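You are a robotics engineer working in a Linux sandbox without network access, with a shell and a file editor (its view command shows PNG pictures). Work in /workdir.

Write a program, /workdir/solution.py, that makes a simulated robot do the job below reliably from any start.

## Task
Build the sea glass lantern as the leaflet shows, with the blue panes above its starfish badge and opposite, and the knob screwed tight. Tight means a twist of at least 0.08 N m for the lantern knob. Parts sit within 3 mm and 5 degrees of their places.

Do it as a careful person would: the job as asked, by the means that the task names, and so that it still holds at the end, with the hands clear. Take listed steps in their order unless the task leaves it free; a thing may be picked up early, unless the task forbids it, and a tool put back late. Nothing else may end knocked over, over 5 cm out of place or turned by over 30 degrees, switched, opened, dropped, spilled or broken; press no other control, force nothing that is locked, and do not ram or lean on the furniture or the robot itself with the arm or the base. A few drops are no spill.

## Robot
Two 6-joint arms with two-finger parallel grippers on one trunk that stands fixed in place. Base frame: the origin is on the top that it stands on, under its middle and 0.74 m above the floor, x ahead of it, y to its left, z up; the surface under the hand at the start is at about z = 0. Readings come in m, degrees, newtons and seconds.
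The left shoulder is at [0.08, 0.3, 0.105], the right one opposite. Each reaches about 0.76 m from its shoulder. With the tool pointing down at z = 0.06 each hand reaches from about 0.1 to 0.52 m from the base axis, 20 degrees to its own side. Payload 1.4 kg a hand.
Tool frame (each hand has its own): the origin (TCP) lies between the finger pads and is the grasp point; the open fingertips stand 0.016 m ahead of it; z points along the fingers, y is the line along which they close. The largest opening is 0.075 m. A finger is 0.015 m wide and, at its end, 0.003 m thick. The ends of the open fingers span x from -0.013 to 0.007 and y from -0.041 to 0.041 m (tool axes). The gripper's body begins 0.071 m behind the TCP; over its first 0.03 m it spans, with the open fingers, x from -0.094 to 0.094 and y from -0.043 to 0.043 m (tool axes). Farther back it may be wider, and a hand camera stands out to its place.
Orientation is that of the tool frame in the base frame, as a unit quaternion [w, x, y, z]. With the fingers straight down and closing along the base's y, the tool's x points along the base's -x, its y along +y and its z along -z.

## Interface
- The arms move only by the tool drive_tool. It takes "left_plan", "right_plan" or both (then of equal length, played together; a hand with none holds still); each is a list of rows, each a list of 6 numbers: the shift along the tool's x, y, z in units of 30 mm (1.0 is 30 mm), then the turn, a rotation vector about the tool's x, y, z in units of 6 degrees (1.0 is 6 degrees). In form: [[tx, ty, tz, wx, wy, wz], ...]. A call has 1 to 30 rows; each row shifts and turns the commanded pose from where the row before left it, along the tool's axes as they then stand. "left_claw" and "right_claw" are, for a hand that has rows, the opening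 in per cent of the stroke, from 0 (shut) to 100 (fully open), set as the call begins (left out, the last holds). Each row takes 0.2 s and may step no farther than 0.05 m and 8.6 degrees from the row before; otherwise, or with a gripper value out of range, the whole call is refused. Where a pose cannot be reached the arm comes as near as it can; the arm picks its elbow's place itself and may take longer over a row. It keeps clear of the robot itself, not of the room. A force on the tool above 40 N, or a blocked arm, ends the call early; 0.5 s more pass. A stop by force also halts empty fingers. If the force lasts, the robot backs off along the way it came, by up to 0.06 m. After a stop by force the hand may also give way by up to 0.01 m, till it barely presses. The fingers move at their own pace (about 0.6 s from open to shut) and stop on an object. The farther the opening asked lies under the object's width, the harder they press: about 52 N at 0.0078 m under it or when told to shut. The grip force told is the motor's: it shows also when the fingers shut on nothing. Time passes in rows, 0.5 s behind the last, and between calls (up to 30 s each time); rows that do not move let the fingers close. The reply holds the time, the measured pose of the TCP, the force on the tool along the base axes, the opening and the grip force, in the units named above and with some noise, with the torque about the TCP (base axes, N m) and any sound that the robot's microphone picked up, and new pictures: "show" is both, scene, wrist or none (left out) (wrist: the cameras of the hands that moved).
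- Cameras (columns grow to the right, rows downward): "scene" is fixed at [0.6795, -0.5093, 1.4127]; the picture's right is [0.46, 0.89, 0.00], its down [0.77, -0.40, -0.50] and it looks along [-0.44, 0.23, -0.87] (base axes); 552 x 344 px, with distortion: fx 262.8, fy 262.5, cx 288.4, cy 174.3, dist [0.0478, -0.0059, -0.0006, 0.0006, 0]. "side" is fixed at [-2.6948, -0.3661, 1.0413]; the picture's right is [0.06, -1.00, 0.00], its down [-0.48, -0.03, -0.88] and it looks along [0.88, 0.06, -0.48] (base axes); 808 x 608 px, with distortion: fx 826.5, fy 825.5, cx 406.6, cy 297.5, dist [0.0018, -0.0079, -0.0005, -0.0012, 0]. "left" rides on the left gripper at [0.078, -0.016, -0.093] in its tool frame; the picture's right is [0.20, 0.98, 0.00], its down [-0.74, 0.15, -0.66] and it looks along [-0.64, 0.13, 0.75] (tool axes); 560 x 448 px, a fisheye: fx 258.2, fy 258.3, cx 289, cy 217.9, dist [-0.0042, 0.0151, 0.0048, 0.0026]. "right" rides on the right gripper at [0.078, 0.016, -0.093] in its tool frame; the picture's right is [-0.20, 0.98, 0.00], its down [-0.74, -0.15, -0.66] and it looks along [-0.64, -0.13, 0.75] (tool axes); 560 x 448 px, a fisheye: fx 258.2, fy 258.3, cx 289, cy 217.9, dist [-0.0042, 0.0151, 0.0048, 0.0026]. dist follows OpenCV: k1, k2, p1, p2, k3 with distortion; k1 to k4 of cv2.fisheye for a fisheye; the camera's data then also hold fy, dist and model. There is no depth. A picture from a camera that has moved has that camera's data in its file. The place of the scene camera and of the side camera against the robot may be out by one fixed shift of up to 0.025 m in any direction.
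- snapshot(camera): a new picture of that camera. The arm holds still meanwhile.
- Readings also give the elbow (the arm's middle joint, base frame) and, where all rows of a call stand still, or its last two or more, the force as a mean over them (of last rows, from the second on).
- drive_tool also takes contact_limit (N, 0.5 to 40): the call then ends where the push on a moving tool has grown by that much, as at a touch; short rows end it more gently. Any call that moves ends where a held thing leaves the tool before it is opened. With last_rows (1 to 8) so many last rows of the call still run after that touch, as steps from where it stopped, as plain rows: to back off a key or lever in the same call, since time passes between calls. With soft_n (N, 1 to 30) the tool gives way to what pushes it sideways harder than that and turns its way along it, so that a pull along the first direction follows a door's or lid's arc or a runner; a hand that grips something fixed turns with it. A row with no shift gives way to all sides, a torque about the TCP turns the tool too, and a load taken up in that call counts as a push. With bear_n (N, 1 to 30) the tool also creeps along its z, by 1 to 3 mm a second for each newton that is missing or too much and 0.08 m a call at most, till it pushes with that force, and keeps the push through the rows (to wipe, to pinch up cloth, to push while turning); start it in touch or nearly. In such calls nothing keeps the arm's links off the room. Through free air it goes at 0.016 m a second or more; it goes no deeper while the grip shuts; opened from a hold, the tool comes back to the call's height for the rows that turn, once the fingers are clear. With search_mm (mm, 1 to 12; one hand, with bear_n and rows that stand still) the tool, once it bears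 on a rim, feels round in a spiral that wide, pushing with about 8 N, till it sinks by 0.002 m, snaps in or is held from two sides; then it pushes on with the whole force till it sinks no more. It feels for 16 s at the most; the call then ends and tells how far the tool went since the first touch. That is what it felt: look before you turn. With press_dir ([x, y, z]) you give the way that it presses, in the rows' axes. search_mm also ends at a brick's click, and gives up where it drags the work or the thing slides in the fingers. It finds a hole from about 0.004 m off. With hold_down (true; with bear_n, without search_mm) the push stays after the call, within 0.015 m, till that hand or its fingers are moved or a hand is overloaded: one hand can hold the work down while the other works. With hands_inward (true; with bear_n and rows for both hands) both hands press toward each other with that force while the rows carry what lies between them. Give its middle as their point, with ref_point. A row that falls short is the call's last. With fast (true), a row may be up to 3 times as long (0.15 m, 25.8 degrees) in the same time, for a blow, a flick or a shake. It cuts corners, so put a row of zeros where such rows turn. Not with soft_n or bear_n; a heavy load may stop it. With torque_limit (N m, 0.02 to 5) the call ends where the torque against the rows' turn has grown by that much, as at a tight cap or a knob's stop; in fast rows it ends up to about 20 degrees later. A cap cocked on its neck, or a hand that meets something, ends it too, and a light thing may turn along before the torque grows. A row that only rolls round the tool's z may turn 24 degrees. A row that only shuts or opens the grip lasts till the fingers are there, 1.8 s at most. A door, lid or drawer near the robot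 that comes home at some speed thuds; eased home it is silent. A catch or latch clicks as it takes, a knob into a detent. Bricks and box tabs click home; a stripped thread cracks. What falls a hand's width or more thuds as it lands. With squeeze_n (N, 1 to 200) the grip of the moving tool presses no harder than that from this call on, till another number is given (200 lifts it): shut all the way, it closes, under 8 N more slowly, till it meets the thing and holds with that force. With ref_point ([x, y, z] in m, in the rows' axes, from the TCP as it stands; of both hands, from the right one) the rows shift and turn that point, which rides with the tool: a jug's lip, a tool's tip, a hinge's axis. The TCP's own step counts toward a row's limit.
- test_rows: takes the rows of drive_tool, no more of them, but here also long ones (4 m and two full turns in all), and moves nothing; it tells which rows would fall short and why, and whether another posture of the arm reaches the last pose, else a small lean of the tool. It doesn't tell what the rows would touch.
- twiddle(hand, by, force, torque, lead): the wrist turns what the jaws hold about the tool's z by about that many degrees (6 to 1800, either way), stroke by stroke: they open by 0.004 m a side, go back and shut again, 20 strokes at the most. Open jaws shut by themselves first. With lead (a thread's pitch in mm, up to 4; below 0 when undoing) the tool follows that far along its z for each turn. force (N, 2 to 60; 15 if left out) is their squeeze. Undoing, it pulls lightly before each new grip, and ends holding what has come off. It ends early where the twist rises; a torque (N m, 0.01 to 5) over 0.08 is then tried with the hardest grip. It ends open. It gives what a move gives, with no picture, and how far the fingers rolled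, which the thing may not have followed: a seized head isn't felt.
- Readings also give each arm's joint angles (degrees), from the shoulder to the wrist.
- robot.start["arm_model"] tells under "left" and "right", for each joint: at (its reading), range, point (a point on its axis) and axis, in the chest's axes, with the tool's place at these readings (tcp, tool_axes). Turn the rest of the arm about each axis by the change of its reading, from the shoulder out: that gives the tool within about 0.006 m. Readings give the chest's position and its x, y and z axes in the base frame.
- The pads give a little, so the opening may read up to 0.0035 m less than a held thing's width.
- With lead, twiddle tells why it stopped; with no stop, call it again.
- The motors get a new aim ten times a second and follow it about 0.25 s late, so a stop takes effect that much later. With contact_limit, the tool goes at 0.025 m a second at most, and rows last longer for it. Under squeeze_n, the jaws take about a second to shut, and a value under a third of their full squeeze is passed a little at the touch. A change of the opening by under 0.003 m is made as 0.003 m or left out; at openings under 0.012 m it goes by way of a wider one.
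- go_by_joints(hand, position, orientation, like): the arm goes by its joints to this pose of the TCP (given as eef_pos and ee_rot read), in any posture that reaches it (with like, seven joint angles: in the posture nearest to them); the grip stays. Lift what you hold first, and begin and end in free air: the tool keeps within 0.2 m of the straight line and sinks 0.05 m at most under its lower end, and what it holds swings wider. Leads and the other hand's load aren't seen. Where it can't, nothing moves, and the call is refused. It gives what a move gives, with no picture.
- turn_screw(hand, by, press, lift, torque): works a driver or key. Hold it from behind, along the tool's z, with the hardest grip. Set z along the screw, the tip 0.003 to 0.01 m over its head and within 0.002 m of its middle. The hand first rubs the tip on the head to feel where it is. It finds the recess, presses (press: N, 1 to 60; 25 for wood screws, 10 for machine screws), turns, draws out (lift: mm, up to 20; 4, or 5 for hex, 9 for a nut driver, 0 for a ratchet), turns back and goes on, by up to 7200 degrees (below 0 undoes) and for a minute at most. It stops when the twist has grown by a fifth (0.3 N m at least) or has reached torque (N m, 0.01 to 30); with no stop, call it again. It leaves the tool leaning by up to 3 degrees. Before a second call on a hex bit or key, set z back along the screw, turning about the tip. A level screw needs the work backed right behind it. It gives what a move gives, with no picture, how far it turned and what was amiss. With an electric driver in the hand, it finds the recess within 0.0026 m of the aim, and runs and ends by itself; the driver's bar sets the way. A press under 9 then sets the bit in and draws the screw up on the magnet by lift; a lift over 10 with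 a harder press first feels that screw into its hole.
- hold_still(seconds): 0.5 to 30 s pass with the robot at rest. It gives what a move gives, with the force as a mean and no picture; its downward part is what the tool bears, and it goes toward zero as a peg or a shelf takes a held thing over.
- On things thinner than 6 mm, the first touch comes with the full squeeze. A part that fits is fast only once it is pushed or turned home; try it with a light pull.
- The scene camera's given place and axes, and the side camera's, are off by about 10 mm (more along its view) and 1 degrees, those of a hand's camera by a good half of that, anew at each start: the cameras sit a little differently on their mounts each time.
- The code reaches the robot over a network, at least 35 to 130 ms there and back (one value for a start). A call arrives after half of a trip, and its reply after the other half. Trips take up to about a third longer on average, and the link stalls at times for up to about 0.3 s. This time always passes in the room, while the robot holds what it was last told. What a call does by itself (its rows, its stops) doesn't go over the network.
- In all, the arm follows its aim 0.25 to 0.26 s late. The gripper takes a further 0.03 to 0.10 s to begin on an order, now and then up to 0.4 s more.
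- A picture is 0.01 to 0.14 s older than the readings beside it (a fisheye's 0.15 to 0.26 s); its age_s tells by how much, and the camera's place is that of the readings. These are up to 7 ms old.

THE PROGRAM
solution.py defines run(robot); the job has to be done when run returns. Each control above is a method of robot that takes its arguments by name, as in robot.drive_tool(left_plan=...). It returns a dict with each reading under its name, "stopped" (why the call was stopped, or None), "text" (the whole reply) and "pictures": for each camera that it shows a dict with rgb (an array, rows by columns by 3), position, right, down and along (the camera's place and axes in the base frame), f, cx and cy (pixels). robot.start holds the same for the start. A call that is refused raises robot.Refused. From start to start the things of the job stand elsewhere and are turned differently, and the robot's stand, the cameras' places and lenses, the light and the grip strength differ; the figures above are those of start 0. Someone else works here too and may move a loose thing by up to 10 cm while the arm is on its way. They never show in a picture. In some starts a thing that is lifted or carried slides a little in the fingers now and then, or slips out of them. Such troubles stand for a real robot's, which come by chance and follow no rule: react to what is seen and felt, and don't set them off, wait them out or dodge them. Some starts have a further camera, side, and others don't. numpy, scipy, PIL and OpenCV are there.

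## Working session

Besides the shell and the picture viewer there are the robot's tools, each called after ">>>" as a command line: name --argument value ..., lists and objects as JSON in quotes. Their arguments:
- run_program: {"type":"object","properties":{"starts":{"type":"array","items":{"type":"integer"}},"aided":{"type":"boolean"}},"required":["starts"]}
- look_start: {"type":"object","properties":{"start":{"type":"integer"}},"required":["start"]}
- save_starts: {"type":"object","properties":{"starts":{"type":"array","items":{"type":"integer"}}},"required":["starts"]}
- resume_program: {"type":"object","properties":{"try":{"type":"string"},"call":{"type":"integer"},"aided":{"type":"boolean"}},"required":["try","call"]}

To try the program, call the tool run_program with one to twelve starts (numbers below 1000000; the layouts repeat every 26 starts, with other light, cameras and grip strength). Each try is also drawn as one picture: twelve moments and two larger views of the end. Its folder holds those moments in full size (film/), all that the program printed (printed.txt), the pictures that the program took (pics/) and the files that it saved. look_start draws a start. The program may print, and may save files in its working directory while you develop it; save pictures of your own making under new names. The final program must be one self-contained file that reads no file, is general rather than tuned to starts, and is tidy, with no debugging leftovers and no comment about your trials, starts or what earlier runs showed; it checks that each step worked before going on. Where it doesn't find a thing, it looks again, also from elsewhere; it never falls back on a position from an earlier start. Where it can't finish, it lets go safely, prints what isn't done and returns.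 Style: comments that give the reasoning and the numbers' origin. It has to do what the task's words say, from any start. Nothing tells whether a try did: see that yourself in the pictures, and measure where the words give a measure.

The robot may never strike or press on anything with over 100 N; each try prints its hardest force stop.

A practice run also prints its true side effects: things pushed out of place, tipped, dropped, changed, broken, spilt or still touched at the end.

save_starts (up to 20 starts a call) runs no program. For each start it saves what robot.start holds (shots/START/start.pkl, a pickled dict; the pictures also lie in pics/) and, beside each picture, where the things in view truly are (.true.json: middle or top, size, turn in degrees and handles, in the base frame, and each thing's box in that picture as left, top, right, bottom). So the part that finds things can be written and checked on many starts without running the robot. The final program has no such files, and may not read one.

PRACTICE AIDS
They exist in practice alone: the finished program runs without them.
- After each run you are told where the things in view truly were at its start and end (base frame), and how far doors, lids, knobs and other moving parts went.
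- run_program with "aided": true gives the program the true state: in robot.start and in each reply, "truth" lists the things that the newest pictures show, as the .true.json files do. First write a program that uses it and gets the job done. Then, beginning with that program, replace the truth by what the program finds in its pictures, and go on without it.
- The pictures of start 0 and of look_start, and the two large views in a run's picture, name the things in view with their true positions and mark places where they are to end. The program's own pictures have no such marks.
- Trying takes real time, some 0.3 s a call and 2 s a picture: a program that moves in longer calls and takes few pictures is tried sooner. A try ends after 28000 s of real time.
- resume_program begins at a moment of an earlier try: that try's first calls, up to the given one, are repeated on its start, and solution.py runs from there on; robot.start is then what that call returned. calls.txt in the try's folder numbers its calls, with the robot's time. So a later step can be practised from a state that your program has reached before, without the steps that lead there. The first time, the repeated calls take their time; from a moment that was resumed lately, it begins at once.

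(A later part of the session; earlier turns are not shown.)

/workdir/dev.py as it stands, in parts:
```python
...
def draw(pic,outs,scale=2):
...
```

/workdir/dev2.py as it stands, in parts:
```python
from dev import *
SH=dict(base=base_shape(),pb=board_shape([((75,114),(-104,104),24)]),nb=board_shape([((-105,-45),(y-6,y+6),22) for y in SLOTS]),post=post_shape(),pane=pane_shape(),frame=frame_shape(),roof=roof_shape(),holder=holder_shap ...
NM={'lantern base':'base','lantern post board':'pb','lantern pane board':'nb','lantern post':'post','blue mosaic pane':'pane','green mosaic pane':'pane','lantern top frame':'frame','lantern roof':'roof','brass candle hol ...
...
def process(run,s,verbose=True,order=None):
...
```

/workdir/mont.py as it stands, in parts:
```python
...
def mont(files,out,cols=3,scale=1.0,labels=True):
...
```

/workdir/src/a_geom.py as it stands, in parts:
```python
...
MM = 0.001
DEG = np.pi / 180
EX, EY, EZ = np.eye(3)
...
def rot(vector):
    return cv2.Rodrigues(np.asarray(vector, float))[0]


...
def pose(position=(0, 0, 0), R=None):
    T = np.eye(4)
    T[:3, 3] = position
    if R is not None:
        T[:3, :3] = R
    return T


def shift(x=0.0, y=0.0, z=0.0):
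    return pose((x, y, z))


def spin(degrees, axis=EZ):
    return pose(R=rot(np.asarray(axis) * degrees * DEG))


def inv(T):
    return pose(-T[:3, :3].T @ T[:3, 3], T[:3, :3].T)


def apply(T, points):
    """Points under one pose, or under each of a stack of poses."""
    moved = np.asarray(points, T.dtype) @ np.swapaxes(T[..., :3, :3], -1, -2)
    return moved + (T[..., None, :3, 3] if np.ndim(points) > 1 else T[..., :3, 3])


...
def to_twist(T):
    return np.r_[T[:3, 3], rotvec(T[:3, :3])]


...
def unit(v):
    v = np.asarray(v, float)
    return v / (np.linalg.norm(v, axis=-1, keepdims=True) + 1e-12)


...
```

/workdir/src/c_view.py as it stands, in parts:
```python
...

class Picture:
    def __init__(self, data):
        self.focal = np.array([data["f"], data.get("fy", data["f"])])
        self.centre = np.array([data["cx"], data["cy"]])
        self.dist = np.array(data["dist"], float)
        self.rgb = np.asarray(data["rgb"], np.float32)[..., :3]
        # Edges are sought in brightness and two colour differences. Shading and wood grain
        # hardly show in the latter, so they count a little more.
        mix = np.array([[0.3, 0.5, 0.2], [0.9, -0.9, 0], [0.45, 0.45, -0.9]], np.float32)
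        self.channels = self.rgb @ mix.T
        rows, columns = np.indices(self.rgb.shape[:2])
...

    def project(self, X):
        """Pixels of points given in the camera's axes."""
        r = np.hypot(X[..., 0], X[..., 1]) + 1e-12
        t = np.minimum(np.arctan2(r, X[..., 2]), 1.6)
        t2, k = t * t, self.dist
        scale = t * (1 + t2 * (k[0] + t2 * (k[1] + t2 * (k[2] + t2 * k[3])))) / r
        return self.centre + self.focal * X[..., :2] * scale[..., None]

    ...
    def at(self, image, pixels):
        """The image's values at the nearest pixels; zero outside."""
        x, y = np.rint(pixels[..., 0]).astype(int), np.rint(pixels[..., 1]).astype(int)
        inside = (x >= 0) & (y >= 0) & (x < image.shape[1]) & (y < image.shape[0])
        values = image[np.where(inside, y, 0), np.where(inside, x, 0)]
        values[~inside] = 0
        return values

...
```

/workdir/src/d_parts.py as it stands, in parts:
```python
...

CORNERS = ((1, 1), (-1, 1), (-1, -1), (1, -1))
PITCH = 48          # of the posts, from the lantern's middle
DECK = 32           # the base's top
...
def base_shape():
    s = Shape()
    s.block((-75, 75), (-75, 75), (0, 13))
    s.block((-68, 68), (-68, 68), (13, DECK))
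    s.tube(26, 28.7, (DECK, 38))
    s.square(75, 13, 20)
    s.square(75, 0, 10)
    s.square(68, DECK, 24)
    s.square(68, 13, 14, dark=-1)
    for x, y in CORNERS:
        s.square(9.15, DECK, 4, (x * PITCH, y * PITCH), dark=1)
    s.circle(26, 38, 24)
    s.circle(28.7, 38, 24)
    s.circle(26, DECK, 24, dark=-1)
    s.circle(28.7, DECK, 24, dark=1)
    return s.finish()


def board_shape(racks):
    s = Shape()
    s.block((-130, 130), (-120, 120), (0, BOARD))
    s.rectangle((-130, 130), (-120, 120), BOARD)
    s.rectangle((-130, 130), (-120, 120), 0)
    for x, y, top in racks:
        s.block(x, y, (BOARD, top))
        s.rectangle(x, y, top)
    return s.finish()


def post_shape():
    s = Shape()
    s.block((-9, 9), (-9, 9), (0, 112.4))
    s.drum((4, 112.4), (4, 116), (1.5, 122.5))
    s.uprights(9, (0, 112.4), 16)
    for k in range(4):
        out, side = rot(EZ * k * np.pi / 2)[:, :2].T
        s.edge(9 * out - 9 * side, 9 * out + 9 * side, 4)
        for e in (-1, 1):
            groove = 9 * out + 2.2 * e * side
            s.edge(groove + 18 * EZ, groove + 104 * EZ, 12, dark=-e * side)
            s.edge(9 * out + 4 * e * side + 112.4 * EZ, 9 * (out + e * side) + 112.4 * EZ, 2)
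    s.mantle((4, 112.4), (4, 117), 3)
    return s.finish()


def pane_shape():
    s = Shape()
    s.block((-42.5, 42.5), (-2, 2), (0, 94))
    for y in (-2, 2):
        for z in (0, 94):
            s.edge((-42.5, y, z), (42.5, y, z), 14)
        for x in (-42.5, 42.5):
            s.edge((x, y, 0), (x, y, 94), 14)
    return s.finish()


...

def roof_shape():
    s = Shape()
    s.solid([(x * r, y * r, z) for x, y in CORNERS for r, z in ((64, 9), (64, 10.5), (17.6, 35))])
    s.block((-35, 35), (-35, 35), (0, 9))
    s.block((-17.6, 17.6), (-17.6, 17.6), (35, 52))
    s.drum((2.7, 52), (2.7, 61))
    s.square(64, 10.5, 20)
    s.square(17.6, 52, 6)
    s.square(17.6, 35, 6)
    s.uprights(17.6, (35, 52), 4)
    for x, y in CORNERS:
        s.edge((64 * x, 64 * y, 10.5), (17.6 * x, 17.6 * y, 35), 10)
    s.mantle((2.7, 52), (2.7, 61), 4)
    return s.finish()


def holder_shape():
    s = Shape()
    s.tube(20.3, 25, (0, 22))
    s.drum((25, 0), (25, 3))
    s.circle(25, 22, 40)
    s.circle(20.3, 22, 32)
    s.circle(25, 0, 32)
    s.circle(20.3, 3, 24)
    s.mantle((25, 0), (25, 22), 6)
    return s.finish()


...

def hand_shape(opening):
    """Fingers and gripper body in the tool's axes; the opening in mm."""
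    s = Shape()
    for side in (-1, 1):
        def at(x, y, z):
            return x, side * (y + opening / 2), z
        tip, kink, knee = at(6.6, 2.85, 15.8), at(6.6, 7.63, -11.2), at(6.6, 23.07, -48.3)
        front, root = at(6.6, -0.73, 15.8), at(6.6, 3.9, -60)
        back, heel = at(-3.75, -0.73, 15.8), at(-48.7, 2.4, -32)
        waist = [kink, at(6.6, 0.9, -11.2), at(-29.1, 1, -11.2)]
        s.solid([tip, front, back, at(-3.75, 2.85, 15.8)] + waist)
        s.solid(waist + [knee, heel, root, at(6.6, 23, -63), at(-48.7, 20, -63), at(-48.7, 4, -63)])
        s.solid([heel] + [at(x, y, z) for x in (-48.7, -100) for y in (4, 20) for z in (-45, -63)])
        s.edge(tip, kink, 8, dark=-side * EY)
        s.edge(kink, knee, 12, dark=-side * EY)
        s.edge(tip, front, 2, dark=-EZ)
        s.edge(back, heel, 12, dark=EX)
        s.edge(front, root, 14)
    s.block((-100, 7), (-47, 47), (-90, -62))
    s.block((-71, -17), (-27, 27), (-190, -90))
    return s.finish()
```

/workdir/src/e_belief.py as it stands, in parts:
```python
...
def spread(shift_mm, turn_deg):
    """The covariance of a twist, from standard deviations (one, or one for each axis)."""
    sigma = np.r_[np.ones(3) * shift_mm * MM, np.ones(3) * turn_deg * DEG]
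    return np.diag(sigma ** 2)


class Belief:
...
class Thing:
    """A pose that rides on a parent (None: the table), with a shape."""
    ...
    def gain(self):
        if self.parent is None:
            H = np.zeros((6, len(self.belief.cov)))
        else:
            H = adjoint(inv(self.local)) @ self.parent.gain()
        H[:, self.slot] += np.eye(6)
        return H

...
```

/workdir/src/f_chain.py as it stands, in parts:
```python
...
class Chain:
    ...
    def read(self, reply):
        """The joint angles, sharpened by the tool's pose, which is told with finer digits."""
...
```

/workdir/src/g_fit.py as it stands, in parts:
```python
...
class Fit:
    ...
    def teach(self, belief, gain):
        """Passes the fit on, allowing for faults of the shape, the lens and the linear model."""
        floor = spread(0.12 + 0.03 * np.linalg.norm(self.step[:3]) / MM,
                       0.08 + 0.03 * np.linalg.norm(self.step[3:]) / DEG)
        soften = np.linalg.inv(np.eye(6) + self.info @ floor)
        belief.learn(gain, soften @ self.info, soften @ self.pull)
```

View /workdir/v/a.png

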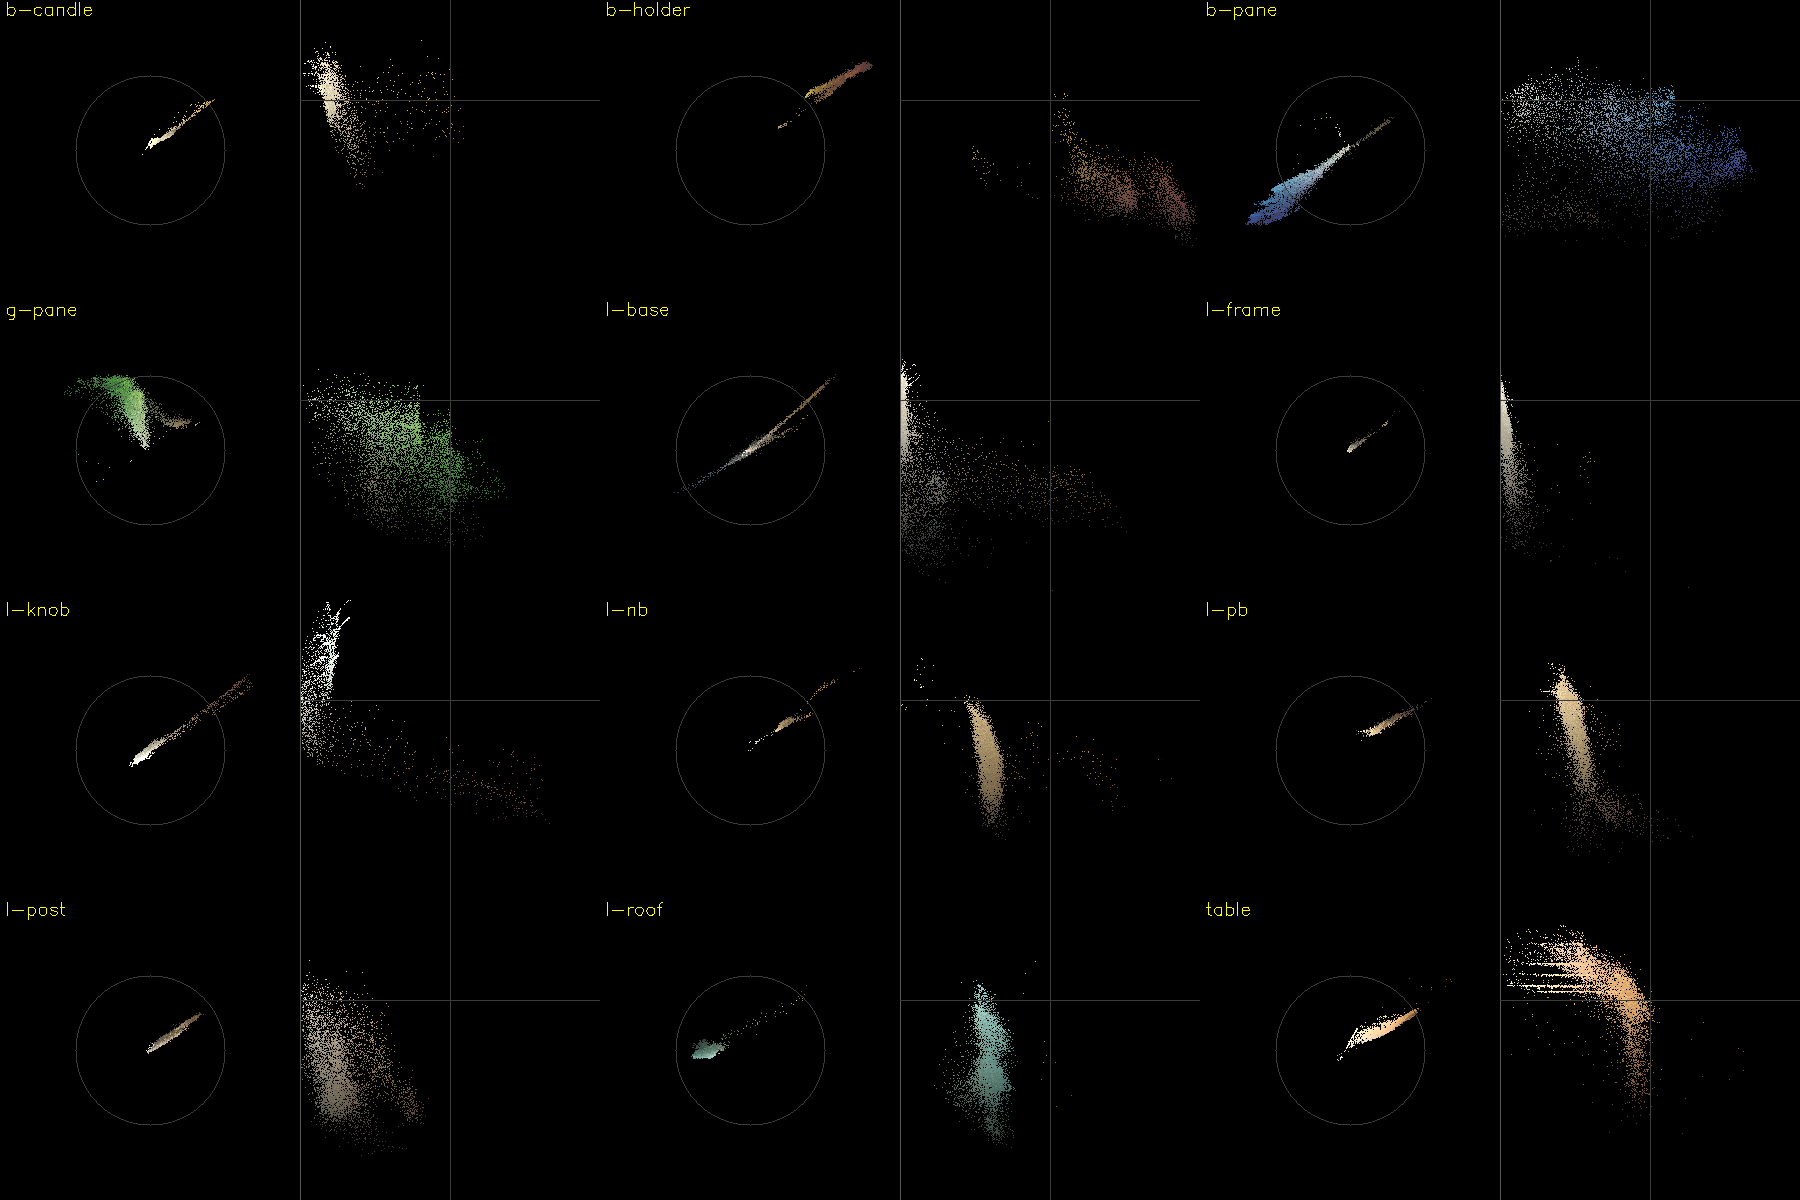

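```bash
cd /workdir; cat > src/b_shape.py <<'E'


# ----------------------------------------------------------------------------------------------
# Shapes: convex solids (for hiding and for collisions) and edges (to be matched in pictures).
# ----------------------------------------------------------------------------------------------

CORNERS = ((1, 1), (-1, 1), (-1, -1), (1, -1))


class Shape:
    """Built from measures in mm, kept in m. `dark` is the side of an edge known to be darker."""

    def __init__(self, paint="pale"):
        self.paint = paint              # the colour of the solids added next
        self.solids = []                # (convex hull, colour)
        self.mantles = []               # round walls, whose outline depends on the view
        self.points, self.tangents, self.dark = (np.zeros((0, 3)) for _ in range(3))
        self.line = np.zeros(0, int)    # which edge each point belongs to
        self.lines = 0

    def solid(self, corners):
        self.solids.append((ConvexHull(np.array(corners, float) * MM), self.paint))

    def block(self, x, y, z):
        self.solid([(a, b, c) for a in x for b in y for c in z])

    def drum(self, *rims):
        """A convex round solid through rims given as (radius, z)."""
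        a = np.arange(16) * np.pi / 8
        self.solid([(r * np.cos(t), r * np.sin(t), z) for r, z in rims for t in a])

    def tube(self, inner, outer, z):
        for k in range(8):
            a = (k + np.array([0, 0.5, 1])) * np.pi / 4
            wall = [(outer, t) for t in a] + [(inner / np.cos(np.pi / 8), t) for t in a[::2]]
            self.solid([(r * np.cos(t), r * np.sin(t), h) for r, t in wall for h in z])

    def _add(self, points, tangents, dark):
        self.points = np.vstack([self.points, points * MM])
        self.tangents = np.vstack([self.tangents, np.broadcast_to(unit(tangents), points.shape)])
        self.dark = np.vstack([self.dark, np.broadcast_to(dark, points.shape)])
        self.line = np.r_[self.line, np.full(len(points), self.lines)]
        self.lines += 1

    def edge(self, a, b, count, dark=(0, 0, 0)):
        a, b = np.array(a, float), np.array(b, float)
        share = (np.arange(count) + 1.0) / (count + 1)
        self._add(a + share[:, None] * (b - a), b - a, np.array(dark, float))

    def square(self, half, z, count, at=(0, 0), dark=0):
        """The four sides of a level square; dark is +1 for darker inside, -1 for outside."""
        for k in range(4):
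            out, side = rot(EZ * k * np.pi / 2)[:, :2].T
            middle = np.array([*at, z]) + half * out
            self.edge(middle - half * side, middle + half * side, count, -dark * out)

    def rectangle(self, x, y, z):
        for k in (0, 1):
            self.edge((x[0], y[k], z), (x[1], y[k], z), int(x[1] - x[0]) // 12 + 1)
            self.edge((x[k], y[0], z), (x[k], y[1], z), int(y[1] - y[0]) // 12 + 1)

    def uprights(self, half, z, count):
        for x, y in CORNERS:
            self.edge((x * half, y * half, z[0]), (x * half, y * half, z[1]), count)

    def circle(self, radius, z, count, dark=0):
        for a in np.split(np.arange(count) * 2 * np.pi / count, 4):
            out = np.c_[np.cos(a), np.sin(a), 0 * a]
            self._add(radius * out + z * EZ, np.cross(EZ, out), -dark * out)

    def mantle(self, low, high, count):
        """The wall between two rims, each (radius, z)."""
        self.mantles.append((np.array(low) * MM, np.array(high) * MM, count))

    def include(self, other, T):
        """Adds another shape's solids and straight edges, at pose T."""
        self.solids += [(ConvexHull(apply(T, hull.points)), paint) for hull, paint in other.solids]
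        for k in range(other.lines):
            on = other.line == k
            self._add(apply(T, other.points[on]) / MM, other.tangents[on] @ T[:3, :3].T,
                      other.dark[on] @ T[:3, :3].T)

    def finish(self):
        """Packs the solids' planes into arrays, padded with planes that cut nothing."""
        planes = [np.unique(hull.equations.round(7), axis=0) for hull, _ in self.solids]
        self.normals = np.zeros((len(planes), max(map(len, planes)), 3), np.float32)
        self.offsets = np.ones(self.normals.shape[:2], np.float32)
        for k, own in enumerate(planes):
            self.normals[k, :len(own)], self.offsets[k, :len(own)] = own[:, :3], -own[:, 3]
        self.corners = np.vstack([hull.points for hull, _ in self.solids])
        self.low, self.high = self.corners.min(0), self.corners.max(0)
        self.middle = (self.low + self.high) / 2
        self.radius = np.linalg.norm(self.corners - self.middle, axis=1).max()
        return self

    @cached_property
    def skin(self):
        """Points strewn evenly over the surface, with their normals and colours."""
        triangles = np.vstack([hull.points[hull.simplices] for hull, _ in self.solids])
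        normals = np.vstack([hull.equations[:, :3] for hull, _ in self.solids])
        paints = np.concatenate([[list(COLOURS).index(paint)] * hull.nsimplex
                                 for hull, paint in self.solids])
        sides = triangles[:, 1:] - triangles[:, :1]
        area = np.linalg.norm(np.cross(sides[:, 0], sides[:, 1]), axis=1)
        random = np.random.default_rng(0)
        k = random.choice(len(area), 3000, p=area / area.sum())
        points = (random.dirichlet((1, 1, 1), len(k))[:, None] @ triangles[k])[:, 0]
        bare = self.distance(points + 0.2 * MM * normals[k]) > 0
        return points[bare], normals[k][bare], paints[k][bare]

    @cached_property
    def cloud(self):
        """Corners and surface points some 6 mm apart, to be tested against other shapes."""
        points = np.vstack([self.corners, self.points, self.skin[0]])
        return points[np.unique(np.floor(points / (6 * MM)), axis=0, return_index=True)[1]]

    def edges(self, eye):
        """Points, tangents, dark sides and edge numbers, with the outlines as seen from eye."""
        parts = [(self.points, self.tangents, self.dark, self.line)]
        for k, ((r0, z0), (r1, z1), count) in enumerate(self.mantles):
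            # The line of sight grazes a cone where it lies in the cone's tangent plane.
            reach = (r0 + (r1 - r0) * (eye[2] - z0) / (z1 - z0)) / (np.hypot(*eye[:2]) + 1e-9)
            for side in (0, 1) if abs(reach) < 0.9 else ():
                a = np.arctan2(eye[1], eye[0]) + (2 * side - 1) * np.arccos(reach)
                out = np.array([np.cos(a), np.sin(a), 0])
                low, high = r0 * out + z0 * EZ, r1 * out + z1 * EZ
                points = low + np.outer((np.arange(count) + 1.0) / (count + 1), high - low)
                parts.append((points, np.tile(unit(high - low), (count, 1)), points * 0,
                              np.full(count, self.lines + 2 * k + side)))
        return [np.concatenate(column) for column in zip(*parts)]

    def hides(self, eye, points, grow):
        """Which points lie behind or in the shape, grown by `grow`, as seen from eye."""
        rays = points - eye
        share = np.clip(rays @ (self.middle - eye) / (rays * rays).sum(1), 0, 1)
        miss = np.linalg.norm(eye + share[:, None] * rays - self.middle, axis=1)
        near = np.flatnonzero(miss < self.radius + 2 * abs(grow))
        hidden = np.zeros(len(points), bool)
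        if len(near):
            room = (self.offsets + grow - self.normals @ eye).astype(np.float32)[..., None]
            slope = self.normals @ rays[near].T.astype(np.float32)
            slope[slope == 0] = 1e-12
            cut = room / slope
            enter = np.maximum(np.where(slope < 0, cut, 0).max(1), 0)
            leave = np.minimum(np.where(slope > 0, cut, 1).min(1), 1)
            hidden[near] = (enter < leave).any(0)
        return hidden

    def distance(self, points):
        """A lower bound of each point's distance from the shape; below zero inside."""
        gaps = self.normals @ points.T.astype(np.float32) - self.offsets[..., None]
        return gaps.max(1).min(0)
E
python - <<'E'
s=open('/workdir/src/a_geom.py').read()
s="from functools import cached_property, lru_cache\n\n"+s
open('/workdir/src/a_geom.py','w').write(s)
s=open('/workdir/src/c_view.py').read()
s=s.replace('''class Picture:
    def __init__(self, data):
''','''# Each colour's mean and spread in warmth, (R - B) / max, and in greenness, (G - (R + B) / 2) / max,
# in a picture balanced so that the lantern base's top is white.
COLOURS = {
    "pale": [(0.0, 0.09, 0.0, 0.04)],
    "cream": [(0.11, 0.08, 0.02, 0.035)],
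    "slate": [(-0.12, 0.16, 0.0, 0.04)],
    "wood": [(0.28, 0.07, 0.03, 0.025)],
    "brass": [(0.72, 0.2, 0.09, 0.07)],
    "teal": [(-0.3, 0.1, 0.135, 0.05)],
    "blue": [(-0.5, 0.25, -0.03, 0.06)],
    "green": [(0.05, 0.12, 0.33, 0.15)],
}
COLOURS["glass"] = COLOURS["blue"] + COLOURS["green"]


class Picture:
    def __init__(self, data):
''')
s=s.replace('''    def project(self, X):''','''    def colours(self, white):
        """How well each pixel agrees with each of the colours, from 0 to 1."""
        r, g, b = np.moveaxis(cv2.GaussianBlur(self.rgb, (0, 0), 0.8) / np.float32(white), 2, 0)
        top = np.maximum(np.maximum(r, g), b) + 1e-3
        warm, green = (r - b) / top, (g - (r + b) / 2) / top
        return np.stack([np.max([np.exp(-0.5 * (((warm - w) / dw) ** 2 + ((green - n) / dn) ** 2) ** 2 / 3)
                                 for w, dw, n, dn in kinds], 0) for kinds in COLOURS.values()], 2)

    def project(self, X):''')
open('/workdir/src/c_view.py','w').write(s)
s=open('/workdir/src/d_parts.py').read()
s=s.replace("CORNERS = ((1, 1), (-1, 1), (-1, -1), (1, -1))\n","")
s=s.replace('''    s = Shape()
    s.block((-75, 75), (-75, 75), (0, 13))
    s.block((-68, 68), (-68, 68), (13, DECK))
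    s.tube(''','''    s = Shape("slate")
    s.block((-75, 75), (-75, 75), (0, 13))
    s.paint = "pale"
    s.block((-68, 68), (-68, 68), (13, DECK))
    s.paint = "brass"
    s.tube(''')
s=s.replace('''def board_shape(racks):
    s = Shape()''','''def board_shape(racks):
    s = Shape("wood")''')
s=s.replace('''def post_shape():
    s = Shape()''','''def post_shape():
    s = Shape("cream")''')
s=s.replace('''def pane_shape():
    s = Shape()''','''def pane_shape(colour):
    s = Shape(colour)''')
s=s.replace('''def roof_shape():
    s = Shape()''','''def roof_shape():
    s = Shape("teal")''')
s=s.replace('''    s.drum((2.7, 52), (2.7, 61))''','''    s.paint = "brass"
    s.drum((2.7, 52), (2.7, 61))''')
s=s.replace('''def holder_shape():
    s = Shape()''','''def holder_shape():
    s = Shape("brass")''')
s=s.replace('''    s = Shape()
    s.drum((19, 0), (19, 41))
''','''    s = Shape("cream")
    s.drum((19, 0), (19, 41))
    s.paint = "brass"
''')
s=s.replace('''    s = Shape()
    s.drum((10.5, 0), (10.5, 12))
''','''    s = Shape("brass")
    s.drum((10.5, 0), (10.5, 12))
    s.paint = "pale"
''')
s=s.replace('''def hand_shape(opening):''','''def leaflet_shape(w=210, d=140, h=265):
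    """The sheet leans back from its lower edge, on a stand."""
    s = Shape()
    s.solid([(x, y, z) for x in (-w, w) for y, z in ((0, 0), (d, h), (193, 0))])
    s.edge((-w, 0, 0), (w, 0, 0), 30)
    s.edge((-w, d, h), (w, d, h), 20)
    for x in (-w, w):
        s.edge((x, 0, 0), (x, d, h), 24)
    return s.finish()


@lru_cache(None)
def hand_shape(opening):''')
open('/workdir/src/d_parts.py','w').write(s)
E
cat > src/h_search.py <<'E'


# ----------------------------------------------------------------------------------------------
# Searching pictures for a shape whose place is not known.
# ----------------------------------------------------------------------------------------------

def sphere_points(count):
    z = 1 - (2 * np.arange(count) + 1) / count
    a = np.arange(count) * np.pi * (3 - 5 ** 0.5)
    return np.c_[np.sqrt(1 - z * z) * np.cos(a), np.sqrt(1 - z * z) * np.sin(a), z]


class View:
    """A picture made ready for a search: the camera's pose, its colours, and what is not yet
    covered by known things (shape, pose)."""

    def __init__(self, picture, camera, white, covers):
        self.picture, self.back = picture, inv(camera).astype(np.float32)
        self.colours = picture.colours(white)
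        self.soft = cv2.GaussianBlur(picture.channels, (0, 0), 1.2)
        self.free = picture.valid.copy()
        for shape, T in covers:
            for hull, _ in shape.solids:
                triangles = hull.points[hull.simplices]
                X = apply(self.back @ T, np.vstack([hull.points, triangles.mean(1),
                                                    *(triangles + triangles[:, [1, 2, 0]]) / 2]))
                X = X[X[:, 2] > 0.1 * np.linalg.norm(X, axis=1)]
                if len(X) > 2:
                    cv2.fillConvexPoly(self.free, cv2.convexHull(picture.project(X).astype(np.int32)), 0)


class Template:
    """What a shape looks like from each side: coloured spots, and edges with the way across."""
    SIDES = sphere_points(160)
    COUNT = 40

    def __init__(self, shape):
        self.shape = shape
        size = (len(self.SIDES), self.COUNT)
        self.made = np.zeros(size[0], bool)
        self.spots, self.edges, self.across = np.zeros((3, *size, 3), np.float32)
        self.paints, self.dark = np.zeros((2, *size), int)

    def make(self, k):
        shape, side, random = self.shape, self.SIDES[k], np.random.default_rng(k)
        eye = shape.middle + 0.35 * side
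        points, normals, paints = (a[:600] for a in shape.skin)
        chance = np.maximum(normals @ side, 0) * ~shape.hides(eye, points, -0.15 * MM)
        # Each colour gets its say, however little of it there is.
        chance /= np.sqrt(np.bincount(paints, chance)[paints] + 1)
        pick = random.choice(len(points), self.COUNT, p=chance / chance.sum())
        self.spots[k], self.paints[k] = points[pick], paints[pick]
        points, tangents, dark, _ = shape.edges(eye)
        across = np.cross(tangents, side)
        seen = np.flatnonzero(~shape.hides(eye, points, -0.15 * MM) & (np.linalg.norm(across, axis=1) > 0.3))
        pick = seen[np.linspace(0, len(seen) - 1, self.COUNT).astype(int)] if len(seen) else 0
        self.edges[k], self.across[k] = points[pick], unit(across[pick])
        self.dark[k] = np.sign((across[pick] * dark[pick]).sum(-1))
        self.made[k] = True

    def rate(self, views, poses, width=None):
        """How well the colours agree, for each pose; with a width, times how much the picture
        changes over that width across the edges."""
        total, weight = np.zeros((2, len(poses)))
        for view in views:
            picture, T = view.picture, view.back @ poses.astype(np.float32)
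            middle = apply(T, self.shape.middle)
            side = (-(middle[:, None] @ T[:, :3, :3])[:, 0] @ self.SIDES.T.astype(np.float32)).argmax(1)
            for k in np.unique(side[~self.made[side]]):
                self.make(k)
            pixels = picture.project(apply(T, self.spots[side]))
            free = picture.at(view.free, pixels)
            x, y = np.moveaxis((pixels * free[..., None]).astype(int), 2, 0)
            value = (view.colours[y, x, self.paints[side]] * free).sum(1) / (free.sum(1) + 1e-6)
            if width:
                one, two = (picture.project(apply(T, self.edges[side] + e * self.across[side]))
                            for e in (width, -width))
                both = picture.at(view.free, one) * picture.at(view.free, two)
                change = picture.at(view.soft, one) - picture.at(view.soft, two)
                size = np.linalg.norm(change, axis=2) * (change[..., 0] * self.dark[side] <= 0)
                value *= (both * size / (size + 30)).sum(1) / (both.sum(1) + 4)
            share = free.mean(1) ** 2
            total, weight = total + share * value, weight + share
        return total / (weight + 0.25)


def scatter(random, poses, middle, shift_mm, turn_deg):
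    """The poses, each shifted along and turned about the table's axes at random."""
    moved = poses.copy()
    turn = Rotation.from_rotvec(random.normal(size=(len(poses), 3)) * turn_deg * DEG).as_matrix()
    moved[:, :3, :3] = turn @ poses[:, :3, :3]
    moved[:, :3, 3] += apply(poses, middle) - apply(moved, middle) \
        + random.normal(size=(len(poses), 3)) * shift_mm * MM
    return moved


def distinct(poses, scores, shape, count):
    """The best poses, none of them near a better one."""
    marks = apply(poses, [shape.middle, shape.middle + shape.radius * EZ / 2])
    left, chosen = np.argsort(-scores), []
    while len(left) and len(chosen) < count:
        chosen.append(left[0])
        left = left[np.linalg.norm(marks[left] - marks[left[0]], axis=2).max(1) > shape.radius / 3]
    return poses[chosen], scores[chosen]


def search(views, shape, poses, step_mm, step_deg, slack):
    """The likeliest few poses, from a grid of poses with these steps. `slack` (mm, degrees) is
    how far the shape may lie above or aslant of the grid's poses."""
    template, random = Template(shape), np.random.default_rng(0)
    scores = np.concatenate([template.rate(views, part)
                             for part in np.array_split(poses, len(poses) // 4000 + 1)])
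    poses = poses[np.argsort(-scores)[:4000]]
    scores = template.rate(views, poses, 0.5 * step_mm * MM)
    seeds = distinct(poses, scores, shape, 24)[0]
    for share in (0.6, 0.5, 0.3, 0.2):
        poses = scatter(random, np.repeat(seeds, 1600 // len(seeds), 0), shape.middle,
                        share * np.array([step_mm, step_mm, slack[0]]),
                        share * np.array([slack[1], slack[1], step_deg])).reshape(len(seeds), -1, 4, 4)
        poses[:, 0] = seeds
        width = max(2, 0.7 * share * step_mm) * MM
        scores = template.rate(views, poses.reshape(-1, 4, 4), width).reshape(len(seeds), -1)
        seeds, scores = distinct(poses[np.arange(len(seeds)), scores.argmax(1)], scores.max(1),
                                 shape, len(seeds) * 2 // 3)
    return seeds, scores
E
sed -i 's/pane=pane_shape()/pane=pane_shape("glass")/' dev2.py
cat > t.py <<'E'
from dev2 import *
# leaflet dims by triangulation-like fit
for s in (4,11,20):
    ims,res,th=process(f'runs/007_start{s}',s,False,[1,2,0,3,4,5])
    L={4:(0.567,-0.03,-46),11:(0.612,-0.005,-46),20:(0.605,0.002,-46)}[s]
    best=[]
    for d in (120,135,150,165,180):
      for h in (250,258,265):
        sh=leaflet_shape(210,d,h);b=Belief();t=Thing(b,'l',sh,None,pose((L[0],L[1],0))@spin(L[2])@shift(y=-0.0965),spread(np.array((3,3,3)),np.array((.1,.1,1))))
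        sc=0;fs=[]
        for pic,C,hs,Tt in res:
            T=inv(C)@t.pose();f=Fit(pic,sh,T,b.cov+spread(0.5,0.1),[(hs,inv(C)@Tt)]+[(o.shape,inv(C)@o.pose()) for o in th])
            if f.seen>3: f.teach(b,t.gain());sc+=f.score
            fs.append(draw(pic,[f],1))
        best.append((sc,d,h,to_twist(inv(pose((L[0],L[1],0))@spin(L[2]))@t.pose()),fs))
    best.sort(key=lambda a:-a[0])
    for x in best[:3]: print(s,x[:4])
mont(best[0][4],'v/a.png',3)
E
python t.py
```

```text
4 (np.float64(168.38969650837979), 150, 250, array([-0.001, -0.098,  0.006,  0.001, -0.002,  0.001]))
4 (np.float64(160.58233087670516), 150, 265, array([-0.001, -0.095,  0.003, -0.004, -0.001, -0.   ]))
4 (np.float64(155.1458806950177), 135, 250, array([-0.001, -0.095,  0.002, -0.002, -0.001,  0.004]))
11 (np.float64(165.5828369793489), 150, 258, array([-0.002, -0.098,  0.006,  0.001, -0.002, -0.013]))
11 (np.float64(163.33840587094278), 150, 250, array([-0.002, -0.099,  0.007,  0.002,  0.001, -0.01 ]))
11 (np.float64(159.4231546884114), 150, 265, array([-0.002, -0.094,  0.002, -0.002,  0.002, -0.007]))
20 (np.float64(176.234401413582), 150, 258, array([-0.001, -0.097,  0.004, -0.001, -0.002,  0.002]))
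20 (np.float64(175.46311235096337), 150, 265, array([-0.001, -0.096,  0.002, -0.003, -0.002,  0.001]))
20 (np.float64(171.6381537583601), 150, 250, array([-0.001, -0.098,  0.006,  0.001, -0.001,  0.003]))
```

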